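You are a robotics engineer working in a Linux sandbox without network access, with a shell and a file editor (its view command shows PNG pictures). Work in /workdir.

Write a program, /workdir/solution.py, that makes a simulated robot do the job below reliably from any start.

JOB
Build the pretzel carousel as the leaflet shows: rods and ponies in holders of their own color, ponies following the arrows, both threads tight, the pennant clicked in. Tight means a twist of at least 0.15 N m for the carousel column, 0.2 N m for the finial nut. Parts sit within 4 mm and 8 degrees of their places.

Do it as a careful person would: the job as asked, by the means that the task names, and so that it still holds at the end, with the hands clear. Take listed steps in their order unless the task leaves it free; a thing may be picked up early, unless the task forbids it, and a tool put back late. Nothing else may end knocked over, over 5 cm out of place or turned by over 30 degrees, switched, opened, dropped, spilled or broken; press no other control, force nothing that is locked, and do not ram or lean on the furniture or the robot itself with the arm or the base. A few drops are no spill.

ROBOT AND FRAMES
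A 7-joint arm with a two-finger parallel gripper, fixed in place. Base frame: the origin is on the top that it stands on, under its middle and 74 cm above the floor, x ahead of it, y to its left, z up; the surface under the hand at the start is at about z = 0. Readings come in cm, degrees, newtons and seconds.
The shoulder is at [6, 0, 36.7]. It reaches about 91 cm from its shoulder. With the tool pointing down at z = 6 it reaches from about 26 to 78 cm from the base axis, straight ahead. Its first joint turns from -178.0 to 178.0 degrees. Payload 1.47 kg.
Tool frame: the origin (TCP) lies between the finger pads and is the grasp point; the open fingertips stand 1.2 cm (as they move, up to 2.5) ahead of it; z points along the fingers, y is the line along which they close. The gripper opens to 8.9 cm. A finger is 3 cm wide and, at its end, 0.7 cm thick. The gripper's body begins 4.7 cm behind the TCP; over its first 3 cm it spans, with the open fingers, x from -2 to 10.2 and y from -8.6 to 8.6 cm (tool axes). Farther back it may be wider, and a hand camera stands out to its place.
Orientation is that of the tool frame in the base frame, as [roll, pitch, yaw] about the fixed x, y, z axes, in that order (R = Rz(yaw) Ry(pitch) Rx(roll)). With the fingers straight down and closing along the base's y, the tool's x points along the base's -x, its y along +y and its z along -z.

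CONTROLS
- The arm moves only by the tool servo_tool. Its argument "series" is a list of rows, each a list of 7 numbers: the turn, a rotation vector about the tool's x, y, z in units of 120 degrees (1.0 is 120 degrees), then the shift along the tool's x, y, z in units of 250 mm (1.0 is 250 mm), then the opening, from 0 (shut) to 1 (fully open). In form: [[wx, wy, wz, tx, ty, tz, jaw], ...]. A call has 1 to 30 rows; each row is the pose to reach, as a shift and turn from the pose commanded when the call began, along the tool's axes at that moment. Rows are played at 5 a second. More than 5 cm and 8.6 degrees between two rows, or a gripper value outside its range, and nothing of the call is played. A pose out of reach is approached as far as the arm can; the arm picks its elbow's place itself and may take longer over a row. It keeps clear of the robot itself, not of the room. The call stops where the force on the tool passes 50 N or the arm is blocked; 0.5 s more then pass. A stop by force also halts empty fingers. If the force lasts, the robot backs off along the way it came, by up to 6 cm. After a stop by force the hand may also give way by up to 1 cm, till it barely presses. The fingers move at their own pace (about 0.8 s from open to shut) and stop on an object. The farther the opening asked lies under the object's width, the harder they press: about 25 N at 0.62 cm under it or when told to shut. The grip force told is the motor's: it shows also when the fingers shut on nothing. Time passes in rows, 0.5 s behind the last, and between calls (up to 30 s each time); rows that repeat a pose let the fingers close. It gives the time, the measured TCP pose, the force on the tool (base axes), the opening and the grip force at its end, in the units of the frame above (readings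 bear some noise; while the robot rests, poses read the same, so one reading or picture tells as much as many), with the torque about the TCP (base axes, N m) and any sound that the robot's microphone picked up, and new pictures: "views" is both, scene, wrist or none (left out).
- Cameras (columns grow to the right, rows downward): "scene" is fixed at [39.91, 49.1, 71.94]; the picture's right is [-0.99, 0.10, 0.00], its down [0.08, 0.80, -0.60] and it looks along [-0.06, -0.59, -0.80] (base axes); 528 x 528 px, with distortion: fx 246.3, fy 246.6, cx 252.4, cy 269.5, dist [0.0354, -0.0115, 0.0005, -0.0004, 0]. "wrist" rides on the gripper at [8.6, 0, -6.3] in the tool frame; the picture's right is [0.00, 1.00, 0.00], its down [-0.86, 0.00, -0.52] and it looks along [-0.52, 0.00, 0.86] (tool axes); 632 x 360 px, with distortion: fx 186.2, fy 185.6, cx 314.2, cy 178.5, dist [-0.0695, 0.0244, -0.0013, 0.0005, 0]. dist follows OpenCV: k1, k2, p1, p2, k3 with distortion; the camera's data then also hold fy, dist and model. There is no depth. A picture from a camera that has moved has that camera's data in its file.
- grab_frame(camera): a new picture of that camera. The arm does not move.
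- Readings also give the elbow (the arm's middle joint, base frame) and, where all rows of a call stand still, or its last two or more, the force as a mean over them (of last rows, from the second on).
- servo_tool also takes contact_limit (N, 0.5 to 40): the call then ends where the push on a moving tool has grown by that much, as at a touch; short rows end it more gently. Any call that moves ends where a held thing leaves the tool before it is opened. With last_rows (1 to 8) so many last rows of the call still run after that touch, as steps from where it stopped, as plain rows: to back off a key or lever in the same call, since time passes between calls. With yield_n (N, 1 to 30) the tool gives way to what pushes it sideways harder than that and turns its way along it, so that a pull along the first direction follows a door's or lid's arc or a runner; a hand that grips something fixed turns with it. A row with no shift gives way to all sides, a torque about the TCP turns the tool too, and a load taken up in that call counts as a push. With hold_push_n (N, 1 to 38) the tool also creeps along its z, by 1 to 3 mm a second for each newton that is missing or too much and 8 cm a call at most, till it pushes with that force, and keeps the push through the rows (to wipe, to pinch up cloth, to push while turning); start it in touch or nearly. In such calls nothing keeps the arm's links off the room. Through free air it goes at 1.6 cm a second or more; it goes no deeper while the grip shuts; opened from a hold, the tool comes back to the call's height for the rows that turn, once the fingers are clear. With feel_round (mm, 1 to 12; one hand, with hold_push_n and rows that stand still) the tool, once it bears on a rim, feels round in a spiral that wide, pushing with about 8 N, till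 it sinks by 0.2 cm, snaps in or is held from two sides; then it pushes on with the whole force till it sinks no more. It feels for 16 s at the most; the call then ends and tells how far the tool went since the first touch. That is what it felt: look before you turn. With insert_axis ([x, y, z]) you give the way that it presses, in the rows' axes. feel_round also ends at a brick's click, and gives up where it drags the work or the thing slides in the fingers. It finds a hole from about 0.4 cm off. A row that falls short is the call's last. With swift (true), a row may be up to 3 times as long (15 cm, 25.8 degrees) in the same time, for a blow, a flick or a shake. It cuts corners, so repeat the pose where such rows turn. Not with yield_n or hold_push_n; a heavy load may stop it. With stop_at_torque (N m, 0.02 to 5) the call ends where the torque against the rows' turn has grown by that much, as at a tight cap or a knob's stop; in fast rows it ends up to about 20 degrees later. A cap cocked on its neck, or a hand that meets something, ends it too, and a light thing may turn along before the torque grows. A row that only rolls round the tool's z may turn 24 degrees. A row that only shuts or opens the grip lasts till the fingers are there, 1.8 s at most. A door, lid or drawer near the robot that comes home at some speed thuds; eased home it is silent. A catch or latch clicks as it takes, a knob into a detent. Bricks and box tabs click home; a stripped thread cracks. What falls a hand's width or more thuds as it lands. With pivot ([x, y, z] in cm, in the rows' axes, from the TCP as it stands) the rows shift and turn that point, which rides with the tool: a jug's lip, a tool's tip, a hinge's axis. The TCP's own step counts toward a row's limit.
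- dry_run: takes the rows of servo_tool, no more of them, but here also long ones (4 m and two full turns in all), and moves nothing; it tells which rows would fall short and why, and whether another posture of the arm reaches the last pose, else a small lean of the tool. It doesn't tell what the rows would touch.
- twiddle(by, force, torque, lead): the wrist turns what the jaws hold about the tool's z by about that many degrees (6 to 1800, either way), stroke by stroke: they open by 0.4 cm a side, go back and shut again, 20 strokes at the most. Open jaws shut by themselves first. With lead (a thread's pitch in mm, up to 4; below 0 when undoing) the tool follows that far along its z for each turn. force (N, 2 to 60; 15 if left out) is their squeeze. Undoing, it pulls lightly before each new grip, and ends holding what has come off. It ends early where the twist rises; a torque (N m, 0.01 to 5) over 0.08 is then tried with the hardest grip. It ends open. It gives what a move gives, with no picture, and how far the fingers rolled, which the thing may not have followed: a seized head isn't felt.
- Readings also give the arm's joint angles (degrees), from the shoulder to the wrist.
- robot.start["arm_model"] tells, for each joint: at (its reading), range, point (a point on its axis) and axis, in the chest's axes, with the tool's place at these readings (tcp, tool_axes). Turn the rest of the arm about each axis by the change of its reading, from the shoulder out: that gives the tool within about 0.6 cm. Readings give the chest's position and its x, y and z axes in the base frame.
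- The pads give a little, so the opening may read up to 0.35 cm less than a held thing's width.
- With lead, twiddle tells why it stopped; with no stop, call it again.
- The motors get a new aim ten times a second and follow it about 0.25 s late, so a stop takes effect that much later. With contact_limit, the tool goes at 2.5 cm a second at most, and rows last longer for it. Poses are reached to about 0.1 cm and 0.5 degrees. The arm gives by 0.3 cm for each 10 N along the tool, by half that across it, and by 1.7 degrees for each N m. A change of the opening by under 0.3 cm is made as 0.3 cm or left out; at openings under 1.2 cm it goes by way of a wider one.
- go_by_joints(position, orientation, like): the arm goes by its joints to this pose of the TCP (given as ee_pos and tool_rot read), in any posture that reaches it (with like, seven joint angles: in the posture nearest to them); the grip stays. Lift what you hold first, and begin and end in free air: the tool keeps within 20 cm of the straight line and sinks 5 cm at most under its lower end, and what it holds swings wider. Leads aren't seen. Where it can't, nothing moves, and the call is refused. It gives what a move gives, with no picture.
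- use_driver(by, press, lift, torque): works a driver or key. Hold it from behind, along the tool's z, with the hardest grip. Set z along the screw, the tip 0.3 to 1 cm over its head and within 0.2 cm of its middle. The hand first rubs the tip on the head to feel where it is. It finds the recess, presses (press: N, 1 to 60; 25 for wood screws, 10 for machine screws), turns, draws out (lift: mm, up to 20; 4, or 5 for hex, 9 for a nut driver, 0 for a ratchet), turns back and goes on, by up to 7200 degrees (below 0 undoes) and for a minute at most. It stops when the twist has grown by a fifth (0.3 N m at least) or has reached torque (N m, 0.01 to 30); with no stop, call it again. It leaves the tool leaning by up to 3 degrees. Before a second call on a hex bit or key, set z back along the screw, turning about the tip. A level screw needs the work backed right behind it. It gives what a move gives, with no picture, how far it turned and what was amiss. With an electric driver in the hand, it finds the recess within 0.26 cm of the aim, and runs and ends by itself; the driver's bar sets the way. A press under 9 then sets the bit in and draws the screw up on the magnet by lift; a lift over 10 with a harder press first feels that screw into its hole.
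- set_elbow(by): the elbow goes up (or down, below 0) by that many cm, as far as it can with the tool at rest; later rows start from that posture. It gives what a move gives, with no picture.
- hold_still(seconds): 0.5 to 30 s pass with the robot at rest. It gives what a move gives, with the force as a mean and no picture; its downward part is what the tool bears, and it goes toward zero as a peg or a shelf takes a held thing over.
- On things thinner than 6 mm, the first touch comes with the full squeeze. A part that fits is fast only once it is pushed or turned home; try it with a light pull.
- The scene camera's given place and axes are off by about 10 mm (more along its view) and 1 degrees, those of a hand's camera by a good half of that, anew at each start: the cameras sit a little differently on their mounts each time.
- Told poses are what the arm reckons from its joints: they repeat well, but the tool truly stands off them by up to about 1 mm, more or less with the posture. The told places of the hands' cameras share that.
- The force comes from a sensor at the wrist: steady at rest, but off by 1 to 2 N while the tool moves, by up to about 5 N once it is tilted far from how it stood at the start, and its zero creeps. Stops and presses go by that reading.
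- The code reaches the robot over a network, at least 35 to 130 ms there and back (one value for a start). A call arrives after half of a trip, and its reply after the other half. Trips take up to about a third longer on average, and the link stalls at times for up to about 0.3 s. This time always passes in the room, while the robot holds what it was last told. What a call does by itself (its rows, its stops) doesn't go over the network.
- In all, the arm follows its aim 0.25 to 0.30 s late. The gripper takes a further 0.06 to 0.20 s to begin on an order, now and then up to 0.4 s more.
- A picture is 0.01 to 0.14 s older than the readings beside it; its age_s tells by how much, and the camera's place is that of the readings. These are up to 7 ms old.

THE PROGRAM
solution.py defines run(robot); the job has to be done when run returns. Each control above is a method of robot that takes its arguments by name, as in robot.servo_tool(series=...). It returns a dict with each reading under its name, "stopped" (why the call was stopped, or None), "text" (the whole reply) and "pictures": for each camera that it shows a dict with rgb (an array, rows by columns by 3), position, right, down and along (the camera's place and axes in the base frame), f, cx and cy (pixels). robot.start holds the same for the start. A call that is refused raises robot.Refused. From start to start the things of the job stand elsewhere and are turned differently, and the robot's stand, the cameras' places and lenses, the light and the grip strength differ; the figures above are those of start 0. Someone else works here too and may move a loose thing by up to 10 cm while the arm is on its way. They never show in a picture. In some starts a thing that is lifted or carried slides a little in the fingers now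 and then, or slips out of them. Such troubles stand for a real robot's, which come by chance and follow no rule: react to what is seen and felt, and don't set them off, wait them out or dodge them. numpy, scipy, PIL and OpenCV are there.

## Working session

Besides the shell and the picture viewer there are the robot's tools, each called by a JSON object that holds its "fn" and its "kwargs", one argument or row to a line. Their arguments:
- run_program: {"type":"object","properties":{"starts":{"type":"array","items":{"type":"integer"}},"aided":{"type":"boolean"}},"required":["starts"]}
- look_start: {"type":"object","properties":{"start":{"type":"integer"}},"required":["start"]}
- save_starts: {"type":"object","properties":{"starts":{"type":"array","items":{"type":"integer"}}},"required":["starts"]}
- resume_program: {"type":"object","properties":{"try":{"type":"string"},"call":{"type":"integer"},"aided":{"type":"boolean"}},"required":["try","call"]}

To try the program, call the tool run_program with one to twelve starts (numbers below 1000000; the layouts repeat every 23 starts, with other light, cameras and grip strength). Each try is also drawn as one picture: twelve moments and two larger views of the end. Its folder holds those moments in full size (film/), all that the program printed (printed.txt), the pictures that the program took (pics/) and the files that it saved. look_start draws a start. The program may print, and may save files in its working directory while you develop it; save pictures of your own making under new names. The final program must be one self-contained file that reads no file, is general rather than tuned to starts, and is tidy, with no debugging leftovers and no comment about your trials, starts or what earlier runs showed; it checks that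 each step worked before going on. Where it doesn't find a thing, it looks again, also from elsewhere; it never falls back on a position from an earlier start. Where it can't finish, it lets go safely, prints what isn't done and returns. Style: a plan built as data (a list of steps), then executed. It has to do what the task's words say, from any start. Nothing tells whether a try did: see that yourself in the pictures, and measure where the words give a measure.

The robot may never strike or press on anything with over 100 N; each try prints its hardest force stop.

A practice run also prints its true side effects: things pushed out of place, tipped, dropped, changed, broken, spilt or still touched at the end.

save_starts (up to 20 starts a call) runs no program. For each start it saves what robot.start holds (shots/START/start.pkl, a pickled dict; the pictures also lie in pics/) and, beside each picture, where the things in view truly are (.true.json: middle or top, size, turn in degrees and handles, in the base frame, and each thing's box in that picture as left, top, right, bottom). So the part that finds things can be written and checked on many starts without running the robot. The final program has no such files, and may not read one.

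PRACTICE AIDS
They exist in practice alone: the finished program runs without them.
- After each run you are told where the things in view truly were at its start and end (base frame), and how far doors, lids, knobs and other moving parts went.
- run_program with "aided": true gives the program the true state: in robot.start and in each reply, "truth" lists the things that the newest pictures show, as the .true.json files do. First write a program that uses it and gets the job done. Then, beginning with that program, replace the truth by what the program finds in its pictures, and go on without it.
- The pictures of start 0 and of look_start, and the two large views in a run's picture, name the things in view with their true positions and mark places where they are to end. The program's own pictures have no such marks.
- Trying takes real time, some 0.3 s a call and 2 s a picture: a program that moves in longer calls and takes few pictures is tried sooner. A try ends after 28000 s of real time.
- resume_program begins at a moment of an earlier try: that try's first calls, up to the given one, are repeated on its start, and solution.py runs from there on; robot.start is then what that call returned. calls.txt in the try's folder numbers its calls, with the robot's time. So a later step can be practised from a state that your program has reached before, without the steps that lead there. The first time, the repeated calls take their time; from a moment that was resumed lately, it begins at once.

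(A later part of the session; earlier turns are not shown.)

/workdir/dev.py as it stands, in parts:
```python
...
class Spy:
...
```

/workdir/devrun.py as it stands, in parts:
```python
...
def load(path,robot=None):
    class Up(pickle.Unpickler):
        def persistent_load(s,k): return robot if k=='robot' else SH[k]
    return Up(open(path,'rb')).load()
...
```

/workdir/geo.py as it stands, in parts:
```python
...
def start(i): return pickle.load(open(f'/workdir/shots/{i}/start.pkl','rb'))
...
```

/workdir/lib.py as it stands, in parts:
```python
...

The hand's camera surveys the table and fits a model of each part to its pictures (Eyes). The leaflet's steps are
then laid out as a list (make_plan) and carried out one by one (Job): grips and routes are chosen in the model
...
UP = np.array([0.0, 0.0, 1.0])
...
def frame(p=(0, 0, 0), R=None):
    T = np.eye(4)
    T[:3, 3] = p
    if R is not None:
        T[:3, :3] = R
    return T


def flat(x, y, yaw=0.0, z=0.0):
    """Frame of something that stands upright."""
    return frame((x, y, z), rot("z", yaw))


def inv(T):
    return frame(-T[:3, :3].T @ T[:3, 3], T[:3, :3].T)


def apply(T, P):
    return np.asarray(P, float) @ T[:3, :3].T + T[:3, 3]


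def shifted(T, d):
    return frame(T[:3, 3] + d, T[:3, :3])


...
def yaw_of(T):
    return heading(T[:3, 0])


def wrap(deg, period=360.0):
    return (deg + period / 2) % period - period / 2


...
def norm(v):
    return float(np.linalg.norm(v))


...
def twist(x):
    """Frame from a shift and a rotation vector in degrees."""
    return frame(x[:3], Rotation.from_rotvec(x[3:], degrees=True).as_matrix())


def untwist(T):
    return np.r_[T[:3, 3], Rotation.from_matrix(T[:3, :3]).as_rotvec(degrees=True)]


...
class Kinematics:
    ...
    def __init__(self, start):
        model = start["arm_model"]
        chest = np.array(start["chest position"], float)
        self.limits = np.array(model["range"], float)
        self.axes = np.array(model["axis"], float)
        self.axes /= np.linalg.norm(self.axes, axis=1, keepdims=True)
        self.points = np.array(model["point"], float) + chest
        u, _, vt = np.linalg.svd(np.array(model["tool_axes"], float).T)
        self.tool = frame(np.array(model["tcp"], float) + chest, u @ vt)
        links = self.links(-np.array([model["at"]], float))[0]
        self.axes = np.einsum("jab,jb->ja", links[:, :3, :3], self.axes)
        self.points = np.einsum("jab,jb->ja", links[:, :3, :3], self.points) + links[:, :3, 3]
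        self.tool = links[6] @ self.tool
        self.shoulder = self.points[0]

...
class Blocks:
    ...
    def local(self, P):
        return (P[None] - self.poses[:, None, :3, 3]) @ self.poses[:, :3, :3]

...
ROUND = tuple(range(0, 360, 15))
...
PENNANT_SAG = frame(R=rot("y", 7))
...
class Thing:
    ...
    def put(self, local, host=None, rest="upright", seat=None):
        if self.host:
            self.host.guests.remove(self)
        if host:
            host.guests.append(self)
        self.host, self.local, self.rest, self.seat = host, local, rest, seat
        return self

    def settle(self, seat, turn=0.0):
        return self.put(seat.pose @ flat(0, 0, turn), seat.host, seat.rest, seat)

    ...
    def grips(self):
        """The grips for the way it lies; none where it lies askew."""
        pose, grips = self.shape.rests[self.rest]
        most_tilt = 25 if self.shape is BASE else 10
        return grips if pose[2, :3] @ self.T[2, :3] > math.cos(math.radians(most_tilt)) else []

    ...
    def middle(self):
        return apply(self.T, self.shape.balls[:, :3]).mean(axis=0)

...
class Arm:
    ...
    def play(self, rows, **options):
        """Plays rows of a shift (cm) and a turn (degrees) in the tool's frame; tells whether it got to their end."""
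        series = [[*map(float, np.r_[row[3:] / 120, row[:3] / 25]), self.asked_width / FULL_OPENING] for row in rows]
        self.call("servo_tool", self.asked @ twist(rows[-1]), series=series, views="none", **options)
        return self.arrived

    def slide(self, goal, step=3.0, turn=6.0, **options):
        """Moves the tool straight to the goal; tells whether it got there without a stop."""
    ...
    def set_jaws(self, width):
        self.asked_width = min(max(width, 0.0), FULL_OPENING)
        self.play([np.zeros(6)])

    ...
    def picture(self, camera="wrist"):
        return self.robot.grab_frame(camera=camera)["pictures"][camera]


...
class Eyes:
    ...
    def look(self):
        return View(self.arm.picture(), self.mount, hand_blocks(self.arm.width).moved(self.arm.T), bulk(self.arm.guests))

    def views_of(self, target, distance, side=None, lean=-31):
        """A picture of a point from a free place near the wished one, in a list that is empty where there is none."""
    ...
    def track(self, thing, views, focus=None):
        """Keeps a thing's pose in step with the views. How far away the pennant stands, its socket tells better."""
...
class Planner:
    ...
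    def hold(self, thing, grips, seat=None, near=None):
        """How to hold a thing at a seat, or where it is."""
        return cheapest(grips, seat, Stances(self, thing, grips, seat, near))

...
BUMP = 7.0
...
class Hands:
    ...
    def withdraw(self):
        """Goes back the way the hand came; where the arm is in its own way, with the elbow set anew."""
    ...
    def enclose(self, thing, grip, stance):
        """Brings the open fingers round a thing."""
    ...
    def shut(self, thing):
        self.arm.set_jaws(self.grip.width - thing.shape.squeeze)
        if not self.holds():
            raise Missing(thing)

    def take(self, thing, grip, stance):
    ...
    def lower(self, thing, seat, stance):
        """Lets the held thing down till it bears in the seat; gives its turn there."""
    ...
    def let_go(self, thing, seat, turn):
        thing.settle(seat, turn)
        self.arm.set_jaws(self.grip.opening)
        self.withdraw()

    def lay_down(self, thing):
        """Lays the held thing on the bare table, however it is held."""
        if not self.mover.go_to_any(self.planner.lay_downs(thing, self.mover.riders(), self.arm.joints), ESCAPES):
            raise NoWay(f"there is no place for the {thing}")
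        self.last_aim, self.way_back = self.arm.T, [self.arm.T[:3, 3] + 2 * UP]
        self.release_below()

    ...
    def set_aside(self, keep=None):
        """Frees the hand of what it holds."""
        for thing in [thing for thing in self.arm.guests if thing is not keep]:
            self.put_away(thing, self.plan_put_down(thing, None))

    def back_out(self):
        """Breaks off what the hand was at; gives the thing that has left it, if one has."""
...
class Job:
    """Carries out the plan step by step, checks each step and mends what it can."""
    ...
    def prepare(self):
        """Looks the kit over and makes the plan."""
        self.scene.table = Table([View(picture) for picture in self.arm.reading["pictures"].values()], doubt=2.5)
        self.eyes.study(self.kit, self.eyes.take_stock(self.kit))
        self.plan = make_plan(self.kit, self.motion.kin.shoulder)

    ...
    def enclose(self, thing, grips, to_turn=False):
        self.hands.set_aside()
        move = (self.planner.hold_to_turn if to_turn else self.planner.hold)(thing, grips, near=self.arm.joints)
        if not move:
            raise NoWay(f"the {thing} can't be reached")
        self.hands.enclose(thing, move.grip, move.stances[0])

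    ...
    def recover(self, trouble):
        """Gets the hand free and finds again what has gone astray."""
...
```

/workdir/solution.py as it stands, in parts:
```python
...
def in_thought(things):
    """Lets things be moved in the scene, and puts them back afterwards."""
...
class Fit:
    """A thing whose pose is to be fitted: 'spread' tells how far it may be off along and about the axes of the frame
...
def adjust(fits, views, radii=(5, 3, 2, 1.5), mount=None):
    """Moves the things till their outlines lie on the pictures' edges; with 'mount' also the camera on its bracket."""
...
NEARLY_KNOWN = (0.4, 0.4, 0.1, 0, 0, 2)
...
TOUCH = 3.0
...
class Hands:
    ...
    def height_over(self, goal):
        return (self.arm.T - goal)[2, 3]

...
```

View /workdir/v/a.png

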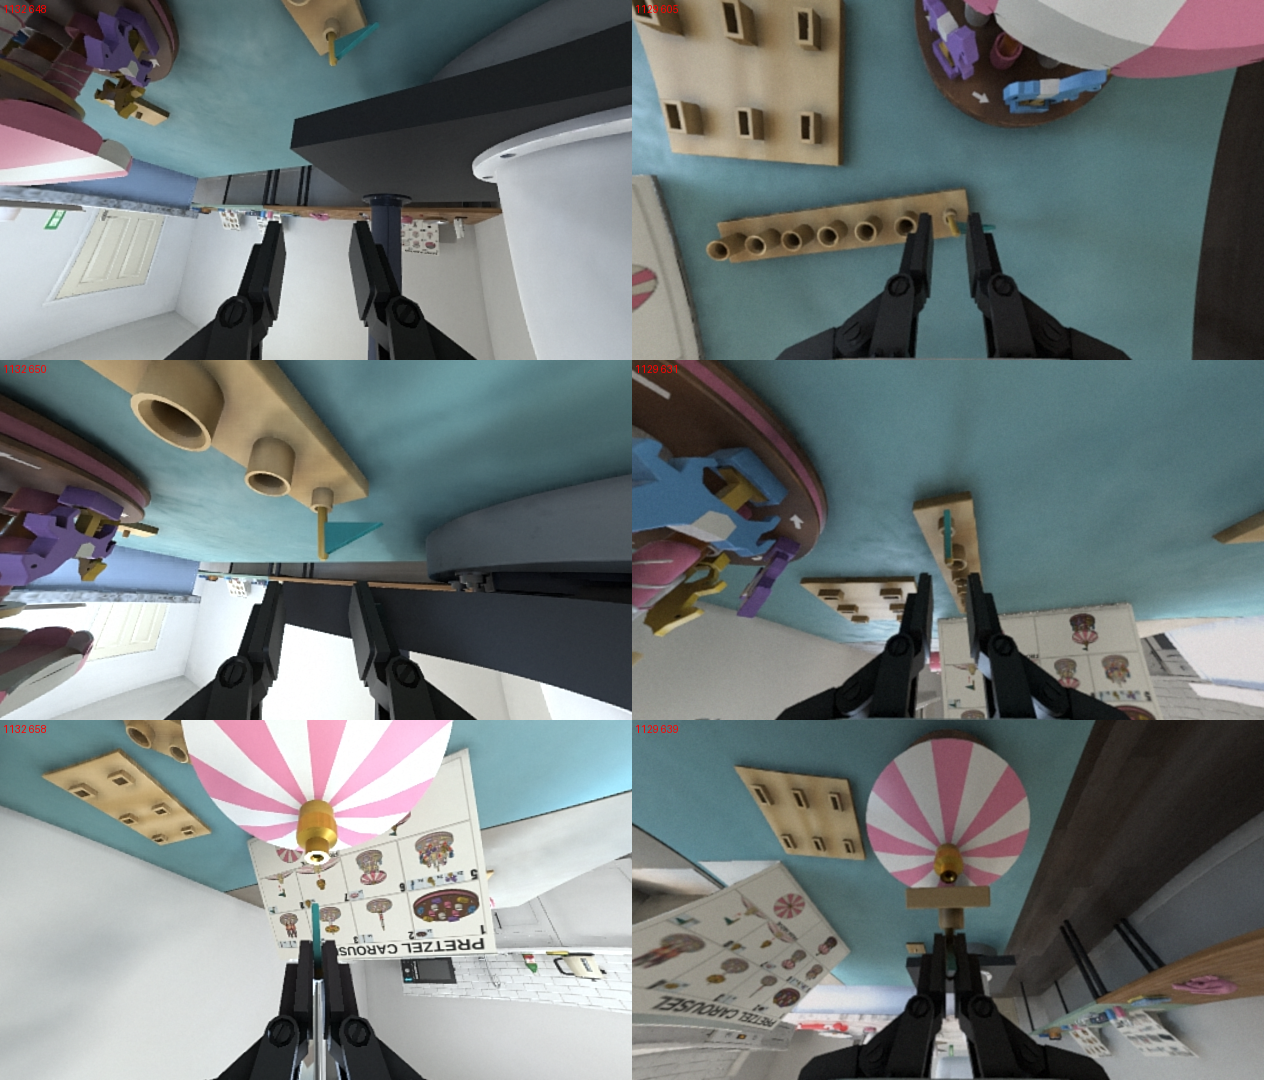

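```bash
cd /workdir && cat > sol_pull.py <<'E'
import sys; sys.path.insert(0,'/workdir')
import dev, traceback
from lib import *
def run(robot):
    r=dev.Spy(robot); job=Job(r); job.prepare()
    rng=np.random.default_rng(int(abs(robot.start['pictures']['scene']['position'][0])*1000))
    h,pl,arm,p,rack=job.hands,job.planner,job.arm,job.kit.pennant,job.kit.rack
    def P(*a): dev.P('##',*a)
    def tr(name): return next((x for x in (r.truth or []) if name in x['name']),None)
    def rest(n=3):
        o=[]
        for _ in range(n): arm.play([np.zeros(6)]); o.append(np.r_[arm.force,arm.reading['torque']])
        return np.mean(o,axis=0)
    for rod in job.kit.rods:
        try:
            m=pl.hold(rod,rod.grips(),near=arm.joints); h.take(rod,m.grip,m.stances[0]); h.lay_down(rod)
        except Trouble as e:
            P('rod',e); h.back_out()
            for t in arm.guests[:]: t.put(flat(200,200))
    socket=p.berths[0]
    for k in range(12):
        try:
            method=['A','B','J'][k%3] if k<9 else 'AB'[k%2]
            sw=rng.choice([0,0,35,-35,55,-55])
            m=pl.hold(p,[g._replace(cost=rng.uniform(0,3)) for g in p.grips() if g.swivel==sw and g.opening>=(2.2,3.4,4.6)[(sw!=0)+(abs(sw)>40)]],near=arm.joints) or pl.hold(p,p.grips(),near=arm.joints)
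            grip=m.grip; h.enclose(p,grip,m.stances[0]); t0=tr('pennant'); r0=tr('rod holder')
            z=rest(); h.shut(p); a=rest()-z
            gripped=arm.T; off=untwist(inv(gripped)@p.T@grip.pose)*(1,0,1,0,1,0); loc=twist(off)@inv(grip.pose)@flat(0,0,grip.swivel)
            T=gripped@loc; piv=frame(apply(T,(0,0,.5))); ax=np.cross(T[:3,2],UP); ax/=norm(ax)
            ang={'A':0,'B':4.5,'J':-3}[method]; R=arm.asked[:3,:3]
            if ang: arm.slide(piv@twist(np.r_[0,0,0,ang*ax])@inv(piv)@arm.asked,turn=2,contact_limit=BUMP)
            if method=='J': R=arm.asked[:3,:3]
            low=arm.asked; b=rest()-z
            arm.slide(frame(h.way_back[0],R),1.2); c=rest()-z
            arm.slide(shifted(arm.asked,2*UP),1.2); d=rest()-z
            job.eyes.look(); r1=tr('rod holder')
            if not r1: arm.picture('scene'); r1=tr('rod holder')
            stuck=r1 and r1['centre'][2]>1.8
            P(k,method,'flag %4.0f sw %3d'%(wrap(yaw_of(p.T)-yaw_of(rack.T)),grip.swivel),'true tilt',t0 and t0['tilt'],'dyaw',t0 and round(wrap(t0['yaw']-yaw_of(p.T))),'STUCK' if stuck else 'free',r0 and r0['centre'],r1 and (r1['centre'],r1['tilt']))
            for nm,v in zip(('shut','tip','gate','+2'),(a,b,c,d)): P('      ',nm,v[:3].round(1),v[3:].round(3))
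            if stuck:
                arm.slide(frame(h.way_back[0],R),.6,contact_limit=BUMP); arm.slide(low,.4,contact_limit=BUMP); arm.slide(gripped,turn=2,contact_limit=BUMP)
                arm.set_jaws(grip.opening); h.withdraw(); p.settle(socket,yaw_of(T)-yaw_of(rack.T))
                job.eyes.track(rack,job.eyes.views_of(rack.middle(),28))
            else:
                p.put(loc,arm); h.misses=0; h.withdraw()
                wish=rng.choice([90,90,90,45,135,0,180,270])
                g=h.grip._replace(pose=inv(p.local))
                mv=next(filter(None,(pl.hold(p,[g],socket._replace(turns=(t,)),arm.joints) for t in sorted(ROUND,key=lambda t:abs(wrap(t-wish))))))
                turn=h.lower(p,mv.seat,mv.stances[-1]); h.let_go(p,socket,turn)
            p.local=p.local@PENNANT_SAG
        except Trouble as e:
            P(k,'trouble',e)
            try:
                job.recover(e); h.set_aside()
                if p.host is not rack: break
                p.local=socket.pose@flat(0,0,yaw_of(p.local))@PENNANT_SAG
            except Trouble: break
        except Exception: P(traceback.format_exc()); break
E
cp sol_pull.py solution.py
```

```text
(no output)
```

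{"fn": "run_program", "kwargs": {
  "starts": [1125,1117,1134,1124],
  "aided": true
}}

```text
start 1125: the program ran to its end; ended at 245 s after 133 calls; force stops 0; side effects: cr rod on the floor; picture: runs/078_start1125/film.png
truly, at the start (base frame, cm): carousel base middle [47.1, 1.3, 2.1], turned -136.0 degrees; rod guide middle [63.4, 14.5, 1.0], turned -121.0 degrees; pink pretzel rod middle [25.7, 0.3, 7.4], turned 40.0 degrees; white pretzel rod middle [33.1, -8.4, 7.4], turned 40.0 degrees; pink pretzel rod middle [28.2, -2.6, 7.4], turned 40.0 degrees; white pretzel rod middle [35.5, -11.3, 7.4], turned 40.0 degrees; pink pretzel rod middle [30.6, -5.5, 7.4], turned 40.0 degrees; white pretzel rod middle [38.0, -14.2, 7.4], turned 40.0 degrees; blue pony middle [16.3, -15.8, 4.0], turned -113.0 degrees; yellow pony middle [21.8, -18.2, 4.0], turned -113.0 degrees; purple pony middle [27.3, -20.6, 4.0], turned -113.0 degrees; blue pony middle [12.9, -23.7, 4.0], turned -113.0 degrees; yellow pony middle [18.4, -26.1, 4.0], turned -113.0 degrees; purple pony middle [23.9, -28.5, 4.0], turned -113.0 degrees; striped canopy middle [73.7, 31.1, 2.9], turned 48.0 degrees; carousel column middle [41.9, 27.0, 1.1], turned 32.0 degrees
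truly, at the end (base frame, cm): carousel base middle [47.1, 1.3, 2.1], turned -136.0 degrees; rod guide middle [63.4, 14.5, 1.0], turned -121.0 degrees; pink pretzel rod middle [38.6, 7.5, 0.8], turned -14.0 degrees; white pretzel rod middle [33.9, -31.4, 0.8], turned -29.0 degrees; pink pretzel rod middle [31.2, -28.7, 0.8], turned -29.0 degrees; pink pretzel rod middle [29.6, 27.4, 0.8], turned 90.0 degrees; white pretzel rod middle [53.1, 28.3, 0.7], turned 42.0 degrees; blue pony middle [16.3, -15.8, 4.0], turned -113.0 degrees; yellow pony middle [21.8, -18.2, 4.0], turned -113.0 degrees; purple pony middle [27.3, -20.6, 4.0], turned -113.0 degrees; blue pony middle [12.9, -23.7, 4.0], turned -113.0 degrees; yellow pony middle [18.4, -26.1, 4.0], turned -113.0 degrees; purple pony middle [23.9, -28.5, 4.0], turned -113.0 degrees; striped canopy middle [73.7, 31.1, 2.9], turned 48.0 degrees; carousel column middle [41.9, 26.9, 1.1], turned -31.0 degrees; finial nut middle [54.6, 31.4, 1.4], turned 105.0 degrees

start 1117: the program ran to its end; ended at 327 s after 146 calls; force stops 0; side effects: none; picture: runs/078_start1117/film.png
truly, at the start (base frame, cm): carousel base middle [40.3, 28.1, 2.1], turned 101.0 degrees; rod guide middle [19.8, 29.6, 1.0], turned 22.0 degrees; pink pretzel rod middle [57.2, 11.8, 7.4], turned 179.0 degrees; white pretzel rod middle [57.5, 23.2, 7.4], turned 179.0 degrees; pink pretzel rod middle [57.3, 15.6, 7.4], turned 179.0 degrees; white pretzel rod middle [57.6, 27.0, 7.4], turned 179.0 degrees; pink pretzel rod middle [57.4, 19.4, 7.4], turned 179.0 degrees; white pretzel rod middle [57.7, 30.8, 7.4], turned 179.0 degrees; blue pony middle [68.9, 19.0, 4.0], turned -10.0 degrees; yellow pony middle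 [69.9, 24.9, 4.0], turned -10.0 degrees; purple pony middle [70.9, 30.8, 4.0], turned -10.0 degrees; blue pony middle [77.3, 17.5, 4.0], turned -10.0 degrees; yellow pony middle [78.3, 23.4, 4.0], turned -10.0 degrees; purple pony middle [79.3, 29.4, 4.0], turned -10.0 degrees; striped canopy middle [-2.1, 30.9, 2.9], turned -43.0 degrees; carousel column middle [44.3, 6.4, 1.1], turned -133.0 degrees
truly, at the end (base frame, cm): carousel base middle [40.3, 28.1, 2.1], turned 101.0 degrees; rod guide middle [19.8, 29.6, 1.0], turned 22.0 degrees; pink pretzel rod middle [61.8, -16.6, 0.7], turned -137.0 degrees; white pretzel rod middle [53.7, -7.6, 0.7], turned 103.0 degrees; pink pretzel rod middle [72.6, 2.7, 0.7], turned 105.0 degrees; white pretzel rod middle [4.0, 53.0, 0.7], turned -167.0 degrees; pink pretzel rod middle [61.1, -11.9, 0.7], turned 75.0 degrees; white pretzel rod middle [39.0, -12.4, 0.8], turned 115.0 degrees; blue pony middle [68.9, 19.0, 4.0], turned -10.0 degrees; yellow pony middle [69.9, 24.9, 4.0], turned -10.0 degrees; purple pony middle [70.9, 30.8, 4.0], turned -10.0 degrees; blue pony middle [77.3, 17.5, 4.0], turned -10.0 degrees; yellow pony middle [78.3, 23.4, 4.0], turned -10.0 degrees; purple pony middle [79.3, 29.4, 4.0], turned -10.0 degrees; striped canopy middle [-2.1, 30.9, 2.9], turned -43.0 degrees; carousel column middle [44.3, 6.4, 1.1], turned -133.0 degrees

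start 1134: the program ran to its end; ended at 233 s after 130 calls; force stops 0; side effects: none; picture: runs/078_start1134/film.png
truly, at the start (base frame, cm): carousel base middle [16.8, -34.4, 2.1], turned 7.0 degrees; rod guide middle [42.3, -56.3, 1.0], turned -80.0 degrees; pink pretzel rod middle [28.9, -18.4, 7.4], turned -92.0 degrees; white pretzel rod middle [17.5, -18.0, 7.4], turned -92.0 degrees; pink pretzel rod middle [25.1, -18.2, 7.4], turned -92.0 degrees; white pretzel rod middle [13.7, -17.9, 7.4], turned -92.0 degrees; pink pretzel rod middle [21.3, -18.1, 7.4], turned -92.0 degrees; white pretzel rod middle [9.9, -17.8, 7.4], turned -92.0 degrees; blue pony middle [30.9, -5.8, 4.0], turned 63.0 degrees; yellow pony middle [25.6, -3.1, 4.0], turned 63.0 degrees; purple pony middle [20.2, -0.4, 4.0], turned 63.0 degrees; blue pony middle [34.8, 1.9, 4.0], turned 63.0 degrees; yellow pony middle [29.4, 4.6, 4.0], turned 63.0 degrees; purple pony middle [24.1, 7.3, 4.0], turned 63.0 degrees; striped canopy middle [2.6, -74.1, 2.9], turned 168.0 degrees; carousel column middle [41.6, -33.3, 1.1], turned -7.0 degrees
truly, at the end (base frame, cm): carousel base middle [16.8, -34.4, 2.1], turned 7.0 degrees; rod guide middle [42.3, -56.3, 1.0], turned -80.0 degrees; pink pretzel rod middle [37.8, -20.3, 0.8], turned 25.0 degrees; white pretzel rod middle [39.2, -28.2, 0.8], turned -48.0 degrees; pink pretzel rod middle [34.1, -41.9, 0.8], turned 71.0 degrees; white pretzel rod middle [20.8, -47.6, 0.8], turned -124.0 degrees; pink pretzel rod middle [62.8, -15.4, 0.8], turned -15.0 degrees; white pretzel rod middle [5.7, -60.5, 0.8], turned -159.0 degrees; blue pony middle [30.9, -5.8, 4.0], turned 63.0 degrees; yellow pony middle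 [25.6, -3.1, 4.0], turned 63.0 degrees; purple pony middle [20.2, -0.4, 4.0], turned 63.0 degrees; blue pony middle [34.8, 1.9, 4.0], turned 63.0 degrees; yellow pony middle [29.4, 4.6, 4.0], turned 63.0 degrees; purple pony middle [24.1, 7.3, 4.0], turned 63.0 degrees; striped canopy middle [2.6, -74.1, 2.9], turned 168.0 degrees; carousel column middle [41.5, -37.3, 1.1], turned 100.0 degrees

start 1124: the program ran to its end; ended at 310 s after 152 calls; force stops 0; side effects: none; picture: runs/078_start1124/film.png
truly, at the start (base frame, cm): carousel base middle [33.9, -3.4, 2.1], turned -51.0 degrees; rod guide middle [28.2, 22.6, 1.0], turned 37.0 degrees; pink pretzel rod middle [44.8, -15.6, 7.4], turned 129.0 degrees; white pretzel rod middle [53.6, -8.4, 7.4], turned 129.0 degrees; pink pretzel rod middle [47.7, -13.2, 7.4], turned 129.0 degrees; white pretzel rod middle [56.5, -6.0, 7.4], turned 129.0 degrees; pink pretzel rod middle [50.7, -10.8, 7.4], turned 129.0 degrees; white pretzel rod middle [59.5, -3.6, 7.4], turned 129.0 degrees; blue pony middle [54.7, -28.8, 4.0], turned -24.0 degrees; yellow pony middle [57.1, -23.3, 4.0], turned -24.0 degrees; purple pony middle [59.5, -17.8, 4.0], turned -24.0 degrees; blue pony middle [62.5, -32.3, 4.0], turned -24.0 degrees; yellow pony middle [65.0, -26.8, 4.0], turned -24.0 degrees; purple pony middle [67.4, -21.3, 4.0], turned -24.0 degrees; striped canopy middle [6.9, 33.8, 2.9], turned 96.0 degrees; carousel column middle [46.8, 7.8, 1.1], turned -58.0 degrees
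truly, at the end (base frame, cm): carousel base middle [33.9, -3.4, 2.1], turned -51.0 degrees; rod guide middle [28.2, 22.6, 1.0], turned 37.0 degrees; pink pretzel rod middle [37.8, -34.1, 0.7], turned -156.0 degrees; white pretzel rod middle [29.4, 45.6, 0.7], turned 163.0 degrees; pink pretzel rod middle [33.3, 45.1, 0.7], turned -42.0 degrees; white pretzel rod middle [26.7, 48.9, 0.7], turned 165.0 degrees; pink pretzel rod middle [48.0, -46.0, 0.7], turned 45.0 degrees; white pretzel rod middle [72.1, -18.5, 0.8], turned 74.0 degrees; blue pony middle [54.7, -28.8, 4.0], turned -24.0 degrees; yellow pony middle [57.1, -23.3, 4.0], turned -24.0 degrees; purple pony middle [59.5, -17.8, 4.0], turned -24.0 degrees; blue pony middle [62.5, -32.3, 4.0], turned -24.0 degrees; yellow pony middle [65.0, -26.8, 4.0], turned -24.0 degrees; purple pony middle [67.4, -21.3, 4.0], turned -24.0 degrees; striped canopy middle [6.9, 33.8, 2.9], turned 96.0 degrees; carousel column middle [46.8, 7.8, 1.1], turned -58.0 degrees
```

```bash
cd /workdir && cp lib.py solution.py; for d in runs/078*; do echo $d; grep '^##' $d/log.txt | cut -c4-; done
```

```text
runs/078_start1117
Traceback (most recent call last):
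runs/078_start1124
Traceback (most recent call last):
runs/078_start1125
Traceback (most recent call last):
runs/078_start1134
Traceback (most recent call last):
```

```bash
cd /workdir && tail -22 runs/078_start1117/log.txt | cut -c1-260; python3 -c "
import pickle,glob
t=pickle.load(open(sorted(glob.glob('runs/078_start1117/p0*.pkl'))[-1],'rb'))['truth']
print([x for x in t if 'penn' in x['name'] or 'holder' in x['name']])"
```

```text
132 go_by  dq 1 like(30.7,18.3,3.1,103.7,-13.2,46.4,-136.9) t 297.6 [57.38, 31.01, 28.85] [-179.9, 15.0, 178.4] F [0.5, 0.2, -0.4] T [-0.05, 0.04, -0.01] w 2.59 q [32, 18, 2, 104, -13, 46, -137]
133 pic p023
134 servo {'contact_limit': 7.0} n5 d11.10 dq3 -1 t 304.0 [57.47, 30.95, 17.77] [-179.9, 15.0, 178.4] F [0.4, 0.2, -0.3] T [-0.05, 0.02, -0.01] w 2.59 q [32, 28, 1, 109, -18, 32, -132]
135 pic p024
136 servo {'contact_limit': 7.0} n2 d0.90 dq3 -0 t 305.4 [57.58, 30.96, 16.94] [-179.9, 15.0, 178.4] F [0.4, 0.1, -0.4] T [-0.03, 0.03, -0.01] w 2.59 q [32, 29, 1, 108, -18, 31, -131]
137 servo {'contact_limit': 4.0} n8 d2.60 dq3 -1 t 307.7 [57.52, 30.88, 14.26] [-179.8, 15.0, 178.4] F [0.5, 0.4, -0.1] T [-0.07, 0.05, -0.02] w 2.59 q [32, 32, 1, 109, -19, 28, -130]
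138 servo  n1 d0.00 dq3 0 t 309.5 [57.53, 30.88, 14.36] [-179.9, 15.0, 178.4] F [0.2, 0.3, -0.2] T [-0.05, 0.01, -0.01] w 1.44 q [32, 32, 1, 109, -19, 28, -130]
139 servo  n4 d2.60 dq3 1 t 310.9 [57.51, 30.94, 16.94] [-179.9, 15.0, 178.4] F [0.5, 0.2, -0.6] T [-0.05, 0.05, -0.01] w 1.44 q [31, 29, 2, 109, -18, 31, -131]
140 servo  n12 d12.00 dq3 4 t 313.9 [57.47, 30.96, 28.97] [-179.9, 15.0, 178.4] F [0.5, 0.1, -0.6] T [-0.03, 0.03, -0.01] w 1.44 q [29, 18, 5, 103, -14, 47, -136]
141 go_by  dq 1 like(8.6,7.5,2.6,127.2,-25.1,45.5,-118.1) t 316.9 [53.28, 4.35, 22.61] [-169.3, 13.8, 148.5] F [0.4, 0.2, -0.4] T [-0.03, 0.02, -0.01] w 1.44 q [9, 8, 2, 127, -25, 46, -118]
142 go_by  dq 10 like(-11.5,-3.4,0.0,151.1,-35.9,44.3,-100.2) t 319.0 [36.67, -13.19, 16.98] [-160.2, 15.1, 120.1] F [0.2, 0.3, -0.4] T [-0.03, 0.02, 0.01] w 1.44 q [-2, -3, -10, 151, -36, 44, -100]
143 servo {'contact_limit': 3.0} n30 d11.43 dq3 -1 t 322.2 [36.66, -13.2, 12.51] [-160.2, 15.1, 120.1] F [0.3, 0.1, -0.5] T [-0.01, 0.03, 0.0] w 1.44 q [-3, 5, -10, 151, -42, 37, -94]
    ['stopped in row 13: TOUCH']
144 servo  n2 d0.15 dq3 -0 t 324.1 [36.59, -13.22, 12.6] [-160.2, 15.1, 120.1] F [0.5, 0.4, -0.5] T [-0.05, 0.06, 0.0] w 1.44 q [-3, 5, -10, 151, -41, 37, -94]
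145 servo  n1 d0.00 dq3 0 t 325.3 [36.59, -13.22, 12.6] [-160.2, 15.1, 120.1] F [0.5, 0.3, -0.1] T [-0.02, 0.06, -0.01] w 2.65 q [-3, 5, -10, 151, -41, 37, -94]
146 servo  n7 d6.32 dq3 1 t 327.4 [36.56, -13.18, 18.97] [-160.2, 15.1, 120.1] F [0.2, 0.1, -0.4] T [-0.01, 0.03, -0.01] w 2.65 q [-2, -7, -9, 151, -35, 48, -102]
## Traceback (most recent call last):
  File "solution.py", line 25, in run
    m=pl.hold(p,[g._replace(cost=rng.uniform(0,3)) for g in p.grips() if g.swivel==sw and g.opening>=(2.2,3.4,4.6)[(sw!=0)+(abs(sw)>40)]],near=arm.joints) or pl.hold(p,p.grips(),near=arm.joints)
                                                                                                     ~~~~~~~~~~~~~^^^^^^^^^^^^^^^^^^^^^^
TypeError: tuple indices must be integers or slices, not numpy.bool

[]
```

```bash
cd /workdir && sed -i 's/sw=rng.choice(\[0,0,35,-35,55,-55\])/sw=int(rng.choice([0,0,35,-35,55,-55]))/' sol_pull.py && python3 - <<'E'
import pickle,glob
for f in sorted(glob.glob('/workdir/runs/078_start1117/p0*.pkl')):
    t=pickle.load(open(f,'rb'))['truth']
    x=[x for x in t if 'penn' in x['name'] or 'holder' in x['name']]
    if len(x)==2: print(f,x); break
E
cp sol_pull.py solution.py
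```

```text
(no output)
```

```bash
cd /workdir && python3 - <<'E'
import pickle,glob
for f in sorted(glob.glob('/workdir/runs/078_start1117/p0*.pkl'))[9:14]:
    t=pickle.load(open(f,'rb'))['truth']
    print(f[-8:],sorted({x['name'] for x in t}))
    for x in t:
        if 'penn' in x['name'] or 'holder' in x['name']: print(x)
E
```

```text
p009.pkl ['blue pony', 'carousel base', 'carousel column', 'pink pretzel rod', 'purple pony', 'rod guide', 'striped canopy', 'white pretzel rod', 'yellow pony']
p010.pkl ['blue pony', 'carousel base', 'carousel column', 'pink pretzel rod', 'purple pony', 'rod guide', 'striped canopy', 'white pretzel rod', 'yellow pony']
p011.pkl ['blue pony', 'carousel base', 'carousel column', 'pink pretzel rod', 'purple pony', 'rod guide', 'striped canopy', 'white pretzel rod', 'yellow pony']
p012.pkl ['blue pony', 'carousel base', 'carousel column', 'pink pretzel rod', 'purple pony', 'rod guide', 'striped canopy', 'white pretzel rod', 'yellow pony']
p013.pkl ['blue pony', 'carousel base', 'carousel column', 'pink pretzel rod', 'purple pony', 'rod guide', 'striped canopy', 'white pretzel rod', 'yellow pony']
```

```bash
cd /workdir && python3 - <<'E'
s=open('sol_pull.py').read()
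a=s.index("            if not r1: arm.picture"); b=s.index("            P(k,method")
s=s[:a]+'''            v=job.eyes.look() if 0 else view
            with in_thought([rack]):
                f=Fit(rack,job.scene,NEARLY_KNOWN); adjust([f],[v],(6,4,2.5,1.5))
            stuck=bool(r1 and r1['centre'][2]>1.8); P('   fit n%d m%.2f'%(f.count,f.match),'pic',r.n-1)
'''+s[b:]
s=s.replace("job.eyes.look(); r1=","view=job.eyes.look(); r1=")
a=s.index("            if stuck:\n"); b=s.index("                arm.set_jaws(grip.opening); h.withdraw(); p.settle")
s=s[:a]+'''            arm.slide(frame(h.way_back[0],R),.6,contact_limit=BUMP); arm.slide(low,.4,contact_limit=TOUCH)
            if h.height_over(low)<.4:
                arm.slide(gripped,turn=2,contact_limit=BUMP)
'''+s[b:]
s=s.replace("                job.eyes.track(rack,job.eyes.views_of(rack.middle(),28))","                if stuck or not r1: job.eyes.track(rack,job.eyes.views_of(rack.middle(),28))")
s=s.replace("sw=int(rng.choice([0,0,35,-35,55,-55]))","fl=wrap(yaw_of(p.T)-yaw_of(rack.T)); sw=min((0,35,-35,55,-55),key=lambda s:abs(wrap(fl+s-90))+rng.uniform(0,110))")
s=s.replace("range(12)","range(15)").replace("if k<9 else","if k<15 else")
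open('sol_pull.py','w').write(s)
E
python3 -c "import ast;ast.parse(open('sol_pull.py').read())"; cp sol_pull.py solution.py
```

```text
(no output)
```

{"fn": "run_program", "kwargs": {
  "starts": [1125,1117,1134,1124],
  "aided": true
}}

```text
start 1125: the program ran to its end; ended at 1032 s after 725 calls; force stops 0; side effects: none; picture: runs/079_start1125/film.png
truly, at the start (base frame, cm): carousel base middle [47.1, 1.3, 2.1], turned -136.0 degrees; rod guide middle [63.4, 14.5, 1.0], turned -121.0 degrees; pink pretzel rod middle [25.7, 0.3, 7.4], turned 40.0 degrees; white pretzel rod middle [33.1, -8.4, 7.4], turned 40.0 degrees; pink pretzel rod middle [28.2, -2.6, 7.4], turned 40.0 degrees; white pretzel rod middle [35.5, -11.3, 7.4], turned 40.0 degrees; pink pretzel rod middle [30.6, -5.5, 7.4], turned 40.0 degrees; white pretzel rod middle [38.0, -14.2, 7.4], turned 40.0 degrees; blue pony middle [16.3, -15.8, 4.0], turned -113.0 degrees; yellow pony middle [21.8, -18.2, 4.0], turned -113.0 degrees; purple pony middle [27.3, -20.6, 4.0], turned -113.0 degrees; blue pony middle [12.9, -23.7, 4.0], turned -113.0 degrees; yellow pony middle [18.4, -26.1, 4.0], turned -113.0 degrees; purple pony middle [23.9, -28.5, 4.0], turned -113.0 degrees; striped canopy middle [73.7, 31.1, 2.9], turned 48.0 degrees; carousel column middle [41.9, 27.0, 1.1], turned 32.0 degrees
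truly, at the end (base frame, cm): carousel base middle [47.1, 1.3, 2.1], turned -136.0 degrees; rod guide middle [63.4, 14.5, 1.0], turned -121.0 degrees; pink pretzel rod middle [38.5, 9.1, 0.8], turned -9.0 degrees; white pretzel rod middle [32.6, 32.1, 0.8], turned 52.0 degrees; pink pretzel rod middle [33.6, -43.0, 0.8], turned 117.0 degrees; white pretzel rod middle [25.7, 12.9, 0.8], turned -180.0 degrees; pink pretzel rod middle [31.1, -31.2, 0.7], turned -75.0 degrees; white pretzel rod middle [53.9, 27.1, 0.7], turned -141.0 degrees; blue pony middle [16.3, -15.8, 4.0], turned -113.0 degrees; yellow pony middle [21.8, -18.2, 4.0], turned -113.0 degrees; purple pony middle [27.3, -20.6, 4.0], turned -113.0 degrees; blue pony middle [12.9, -23.7, 4.0], turned -113.0 degrees; yellow pony middle [18.4, -26.1, 4.0], turned -113.0 degrees; purple pony middle [23.9, -28.5, 4.0], turned -113.0 degrees; striped canopy middle [73.7, 31.1, 2.9], turned 48.0 degrees; carousel column middle [41.9, 27.0, 1.1], turned 32.0 degrees

start 1117: the program ran to its end; ended at 955 s after 661 calls; force stops 0; side effects: none; picture: runs/079_start1117/film.png
truly, at the start (base frame, cm): carousel base middle [40.3, 28.1, 2.1], turned 101.0 degrees; rod guide middle [19.8, 29.6, 1.0], turned 22.0 degrees; pink pretzel rod middle [57.2, 11.8, 7.4], turned 179.0 degrees; white pretzel rod middle [57.5, 23.2, 7.4], turned 179.0 degrees; pink pretzel rod middle [57.3, 15.6, 7.4], turned 179.0 degrees; white pretzel rod middle [57.6, 27.0, 7.4], turned 179.0 degrees; pink pretzel rod middle [57.4, 19.4, 7.4], turned 179.0 degrees; white pretzel rod middle [57.7, 30.8, 7.4], turned 179.0 degrees; blue pony middle [68.9, 19.0, 4.0], turned -10.0 degrees; yellow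 pony middle [69.9, 24.9, 4.0], turned -10.0 degrees; purple pony middle [70.9, 30.8, 4.0], turned -10.0 degrees; blue pony middle [77.3, 17.5, 4.0], turned -10.0 degrees; yellow pony middle [78.3, 23.4, 4.0], turned -10.0 degrees; purple pony middle [79.3, 29.4, 4.0], turned -10.0 degrees; striped canopy middle [-2.1, 30.9, 2.9], turned -43.0 degrees; carousel column middle [44.3, 6.4, 1.1], turned -133.0 degrees
truly, at the end (base frame, cm): carousel base middle [40.3, 28.1, 2.1], turned 101.0 degrees; rod guide middle [19.8, 29.6, 1.0], turned 22.0 degrees; pink pretzel rod middle [61.0, -17.4, 0.7], turned -141.0 degrees; white pretzel rod middle [53.4, -6.8, 0.8], turned 105.0 degrees; pink pretzel rod middle [72.8, 2.1, 0.7], turned 103.0 degrees; white pretzel rod middle [4.1, 53.1, 0.7], turned -168.0 degrees; pink pretzel rod middle [61.4, -10.1, 0.8], turned -100.0 degrees; white pretzel rod middle [73.3, -18.3, 0.7], turned -35.0 degrees; blue pony middle [68.9, 19.0, 4.0], turned -10.0 degrees; yellow pony middle [69.9, 24.9, 4.0], turned -10.0 degrees; purple pony middle [70.9, 30.8, 4.0], turned -10.0 degrees; blue pony middle [77.3, 17.5, 4.0], turned -10.0 degrees; yellow pony middle [78.3, 23.4, 4.0], turned -10.0 degrees; purple pony middle [79.3, 29.4, 4.0], turned -10.0 degrees; striped canopy middle [-2.1, 30.9, 2.9], turned -43.0 degrees; carousel column middle [44.3, 6.4, 1.1], turned -133.0 degrees

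start 1134: the program ran to its end; ended at 838 s after 599 calls; force stops 0; side effects: none; picture: runs/079_start1134/film.png
truly, at the start (base frame, cm): carousel base middle [16.8, -34.4, 2.1], turned 7.0 degrees; rod guide middle [42.3, -56.3, 1.0], turned -80.0 degrees; pink pretzel rod middle [28.9, -18.4, 7.4], turned -92.0 degrees; white pretzel rod middle [17.5, -18.0, 7.4], turned -92.0 degrees; pink pretzel rod middle [25.1, -18.2, 7.4], turned -92.0 degrees; white pretzel rod middle [13.7, -17.9, 7.4], turned -92.0 degrees; pink pretzel rod middle [21.3, -18.1, 7.4], turned -92.0 degrees; white pretzel rod middle [9.9, -17.8, 7.4], turned -92.0 degrees; blue pony middle [30.9, -5.8, 4.0], turned 63.0 degrees; yellow pony middle [25.6, -3.1, 4.0], turned 63.0 degrees; purple pony middle [20.2, -0.4, 4.0], turned 63.0 degrees; blue pony middle [34.8, 1.9, 4.0], turned 63.0 degrees; yellow pony middle [29.4, 4.6, 4.0], turned 63.0 degrees; purple pony middle [24.1, 7.3, 4.0], turned 63.0 degrees; striped canopy middle [2.6, -74.1, 2.9], turned 168.0 degrees; carousel column middle [41.6, -33.3, 1.1], turned -7.0 degrees
truly, at the end (base frame, cm): carousel base middle [16.8, -34.4, 2.1], turned 7.0 degrees; rod guide middle [42.3, -56.3, 1.0], turned -80.0 degrees; pink pretzel rod middle [44.2, -10.8, 0.7], turned -54.0 degrees; white pretzel rod middle [29.5, -43.7, 0.8], turned -91.0 degrees; pink pretzel rod middle [42.6, -22.4, 0.7], turned -43.0 degrees; white pretzel rod middle [6.7, -51.5, 0.8], turned 149.0 degrees; pink pretzel rod middle [41.9, -5.1, 0.7], turned 132.0 degrees; white pretzel rod middle [29.9, -64.5, 0.8], turned 167.0 degrees; blue pony middle [30.9, -5.8, 4.0], turned 63.0 degrees; yellow pony middle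 [25.6, -3.1, 4.0], turned 63.0 degrees; purple pony middle [20.2, -0.4, 4.0], turned 63.0 degrees; blue pony middle [34.8, 1.9, 4.0], turned 63.0 degrees; yellow pony middle [29.4, 4.6, 4.0], turned 63.0 degrees; purple pony middle [24.1, 7.3, 4.0], turned 63.0 degrees; striped canopy middle [2.6, -74.1, 2.9], turned 168.0 degrees; carousel column middle [41.6, -33.3, 1.1], turned -7.0 degrees

start 1124: the program ran to its end; ended at 759 s after 496 calls; force stops 0; side effects: none; picture: runs/079_start1124/film.png
truly, at the start (base frame, cm): carousel base middle [33.9, -3.4, 2.1], turned -51.0 degrees; rod guide middle [28.2, 22.6, 1.0], turned 37.0 degrees; pink pretzel rod middle [44.8, -15.6, 7.4], turned 129.0 degrees; white pretzel rod middle [53.6, -8.4, 7.4], turned 129.0 degrees; pink pretzel rod middle [47.7, -13.2, 7.4], turned 129.0 degrees; white pretzel rod middle [56.5, -6.0, 7.4], turned 129.0 degrees; pink pretzel rod middle [50.7, -10.8, 7.4], turned 129.0 degrees; white pretzel rod middle [59.5, -3.6, 7.4], turned 129.0 degrees; blue pony middle [54.7, -28.8, 4.0], turned -24.0 degrees; yellow pony middle [57.1, -23.3, 4.0], turned -24.0 degrees; purple pony middle [59.5, -17.8, 4.0], turned -24.0 degrees; blue pony middle [62.5, -32.3, 4.0], turned -24.0 degrees; yellow pony middle [65.0, -26.8, 4.0], turned -24.0 degrees; purple pony middle [67.4, -21.3, 4.0], turned -24.0 degrees; striped canopy middle [6.9, 33.8, 2.9], turned 96.0 degrees; carousel column middle [46.8, 7.8, 1.1], turned -58.0 degrees
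truly, at the end (base frame, cm): carousel base middle [33.9, -3.4, 2.1], turned -51.0 degrees; rod guide middle [28.2, 22.6, 1.0], turned 37.0 degrees; pink pretzel rod middle [39.5, -39.2, 0.7], turned -169.0 degrees; white pretzel rod middle [48.7, -47.2, 0.7], turned 42.0 degrees; pink pretzel rod middle [31.6, 45.9, 0.7], turned 161.0 degrees; white pretzel rod middle [71.8, -17.7, 0.7], turned 73.0 degrees; pink pretzel rod middle [45.9, -47.1, 0.7], turned 45.0 degrees; white pretzel rod middle [28.5, 46.0, 0.7], turned 169.0 degrees; blue pony middle [54.7, -28.8, 4.0], turned -24.0 degrees; yellow pony middle [57.1, -23.3, 4.0], turned -24.0 degrees; purple pony middle [59.5, -17.8, 4.0], turned -24.0 degrees; blue pony middle [62.5, -32.3, 4.0], turned -24.0 degrees; yellow pony middle [65.0, -26.8, 4.0], turned -24.0 degrees; purple pony middle [67.4, -21.3, 4.0], turned -24.0 degrees; striped canopy middle [6.9, 33.8, 2.9], turned 96.0 degrees; carousel column middle [46.8, 7.8, 1.1], turned -58.0 degrees
```

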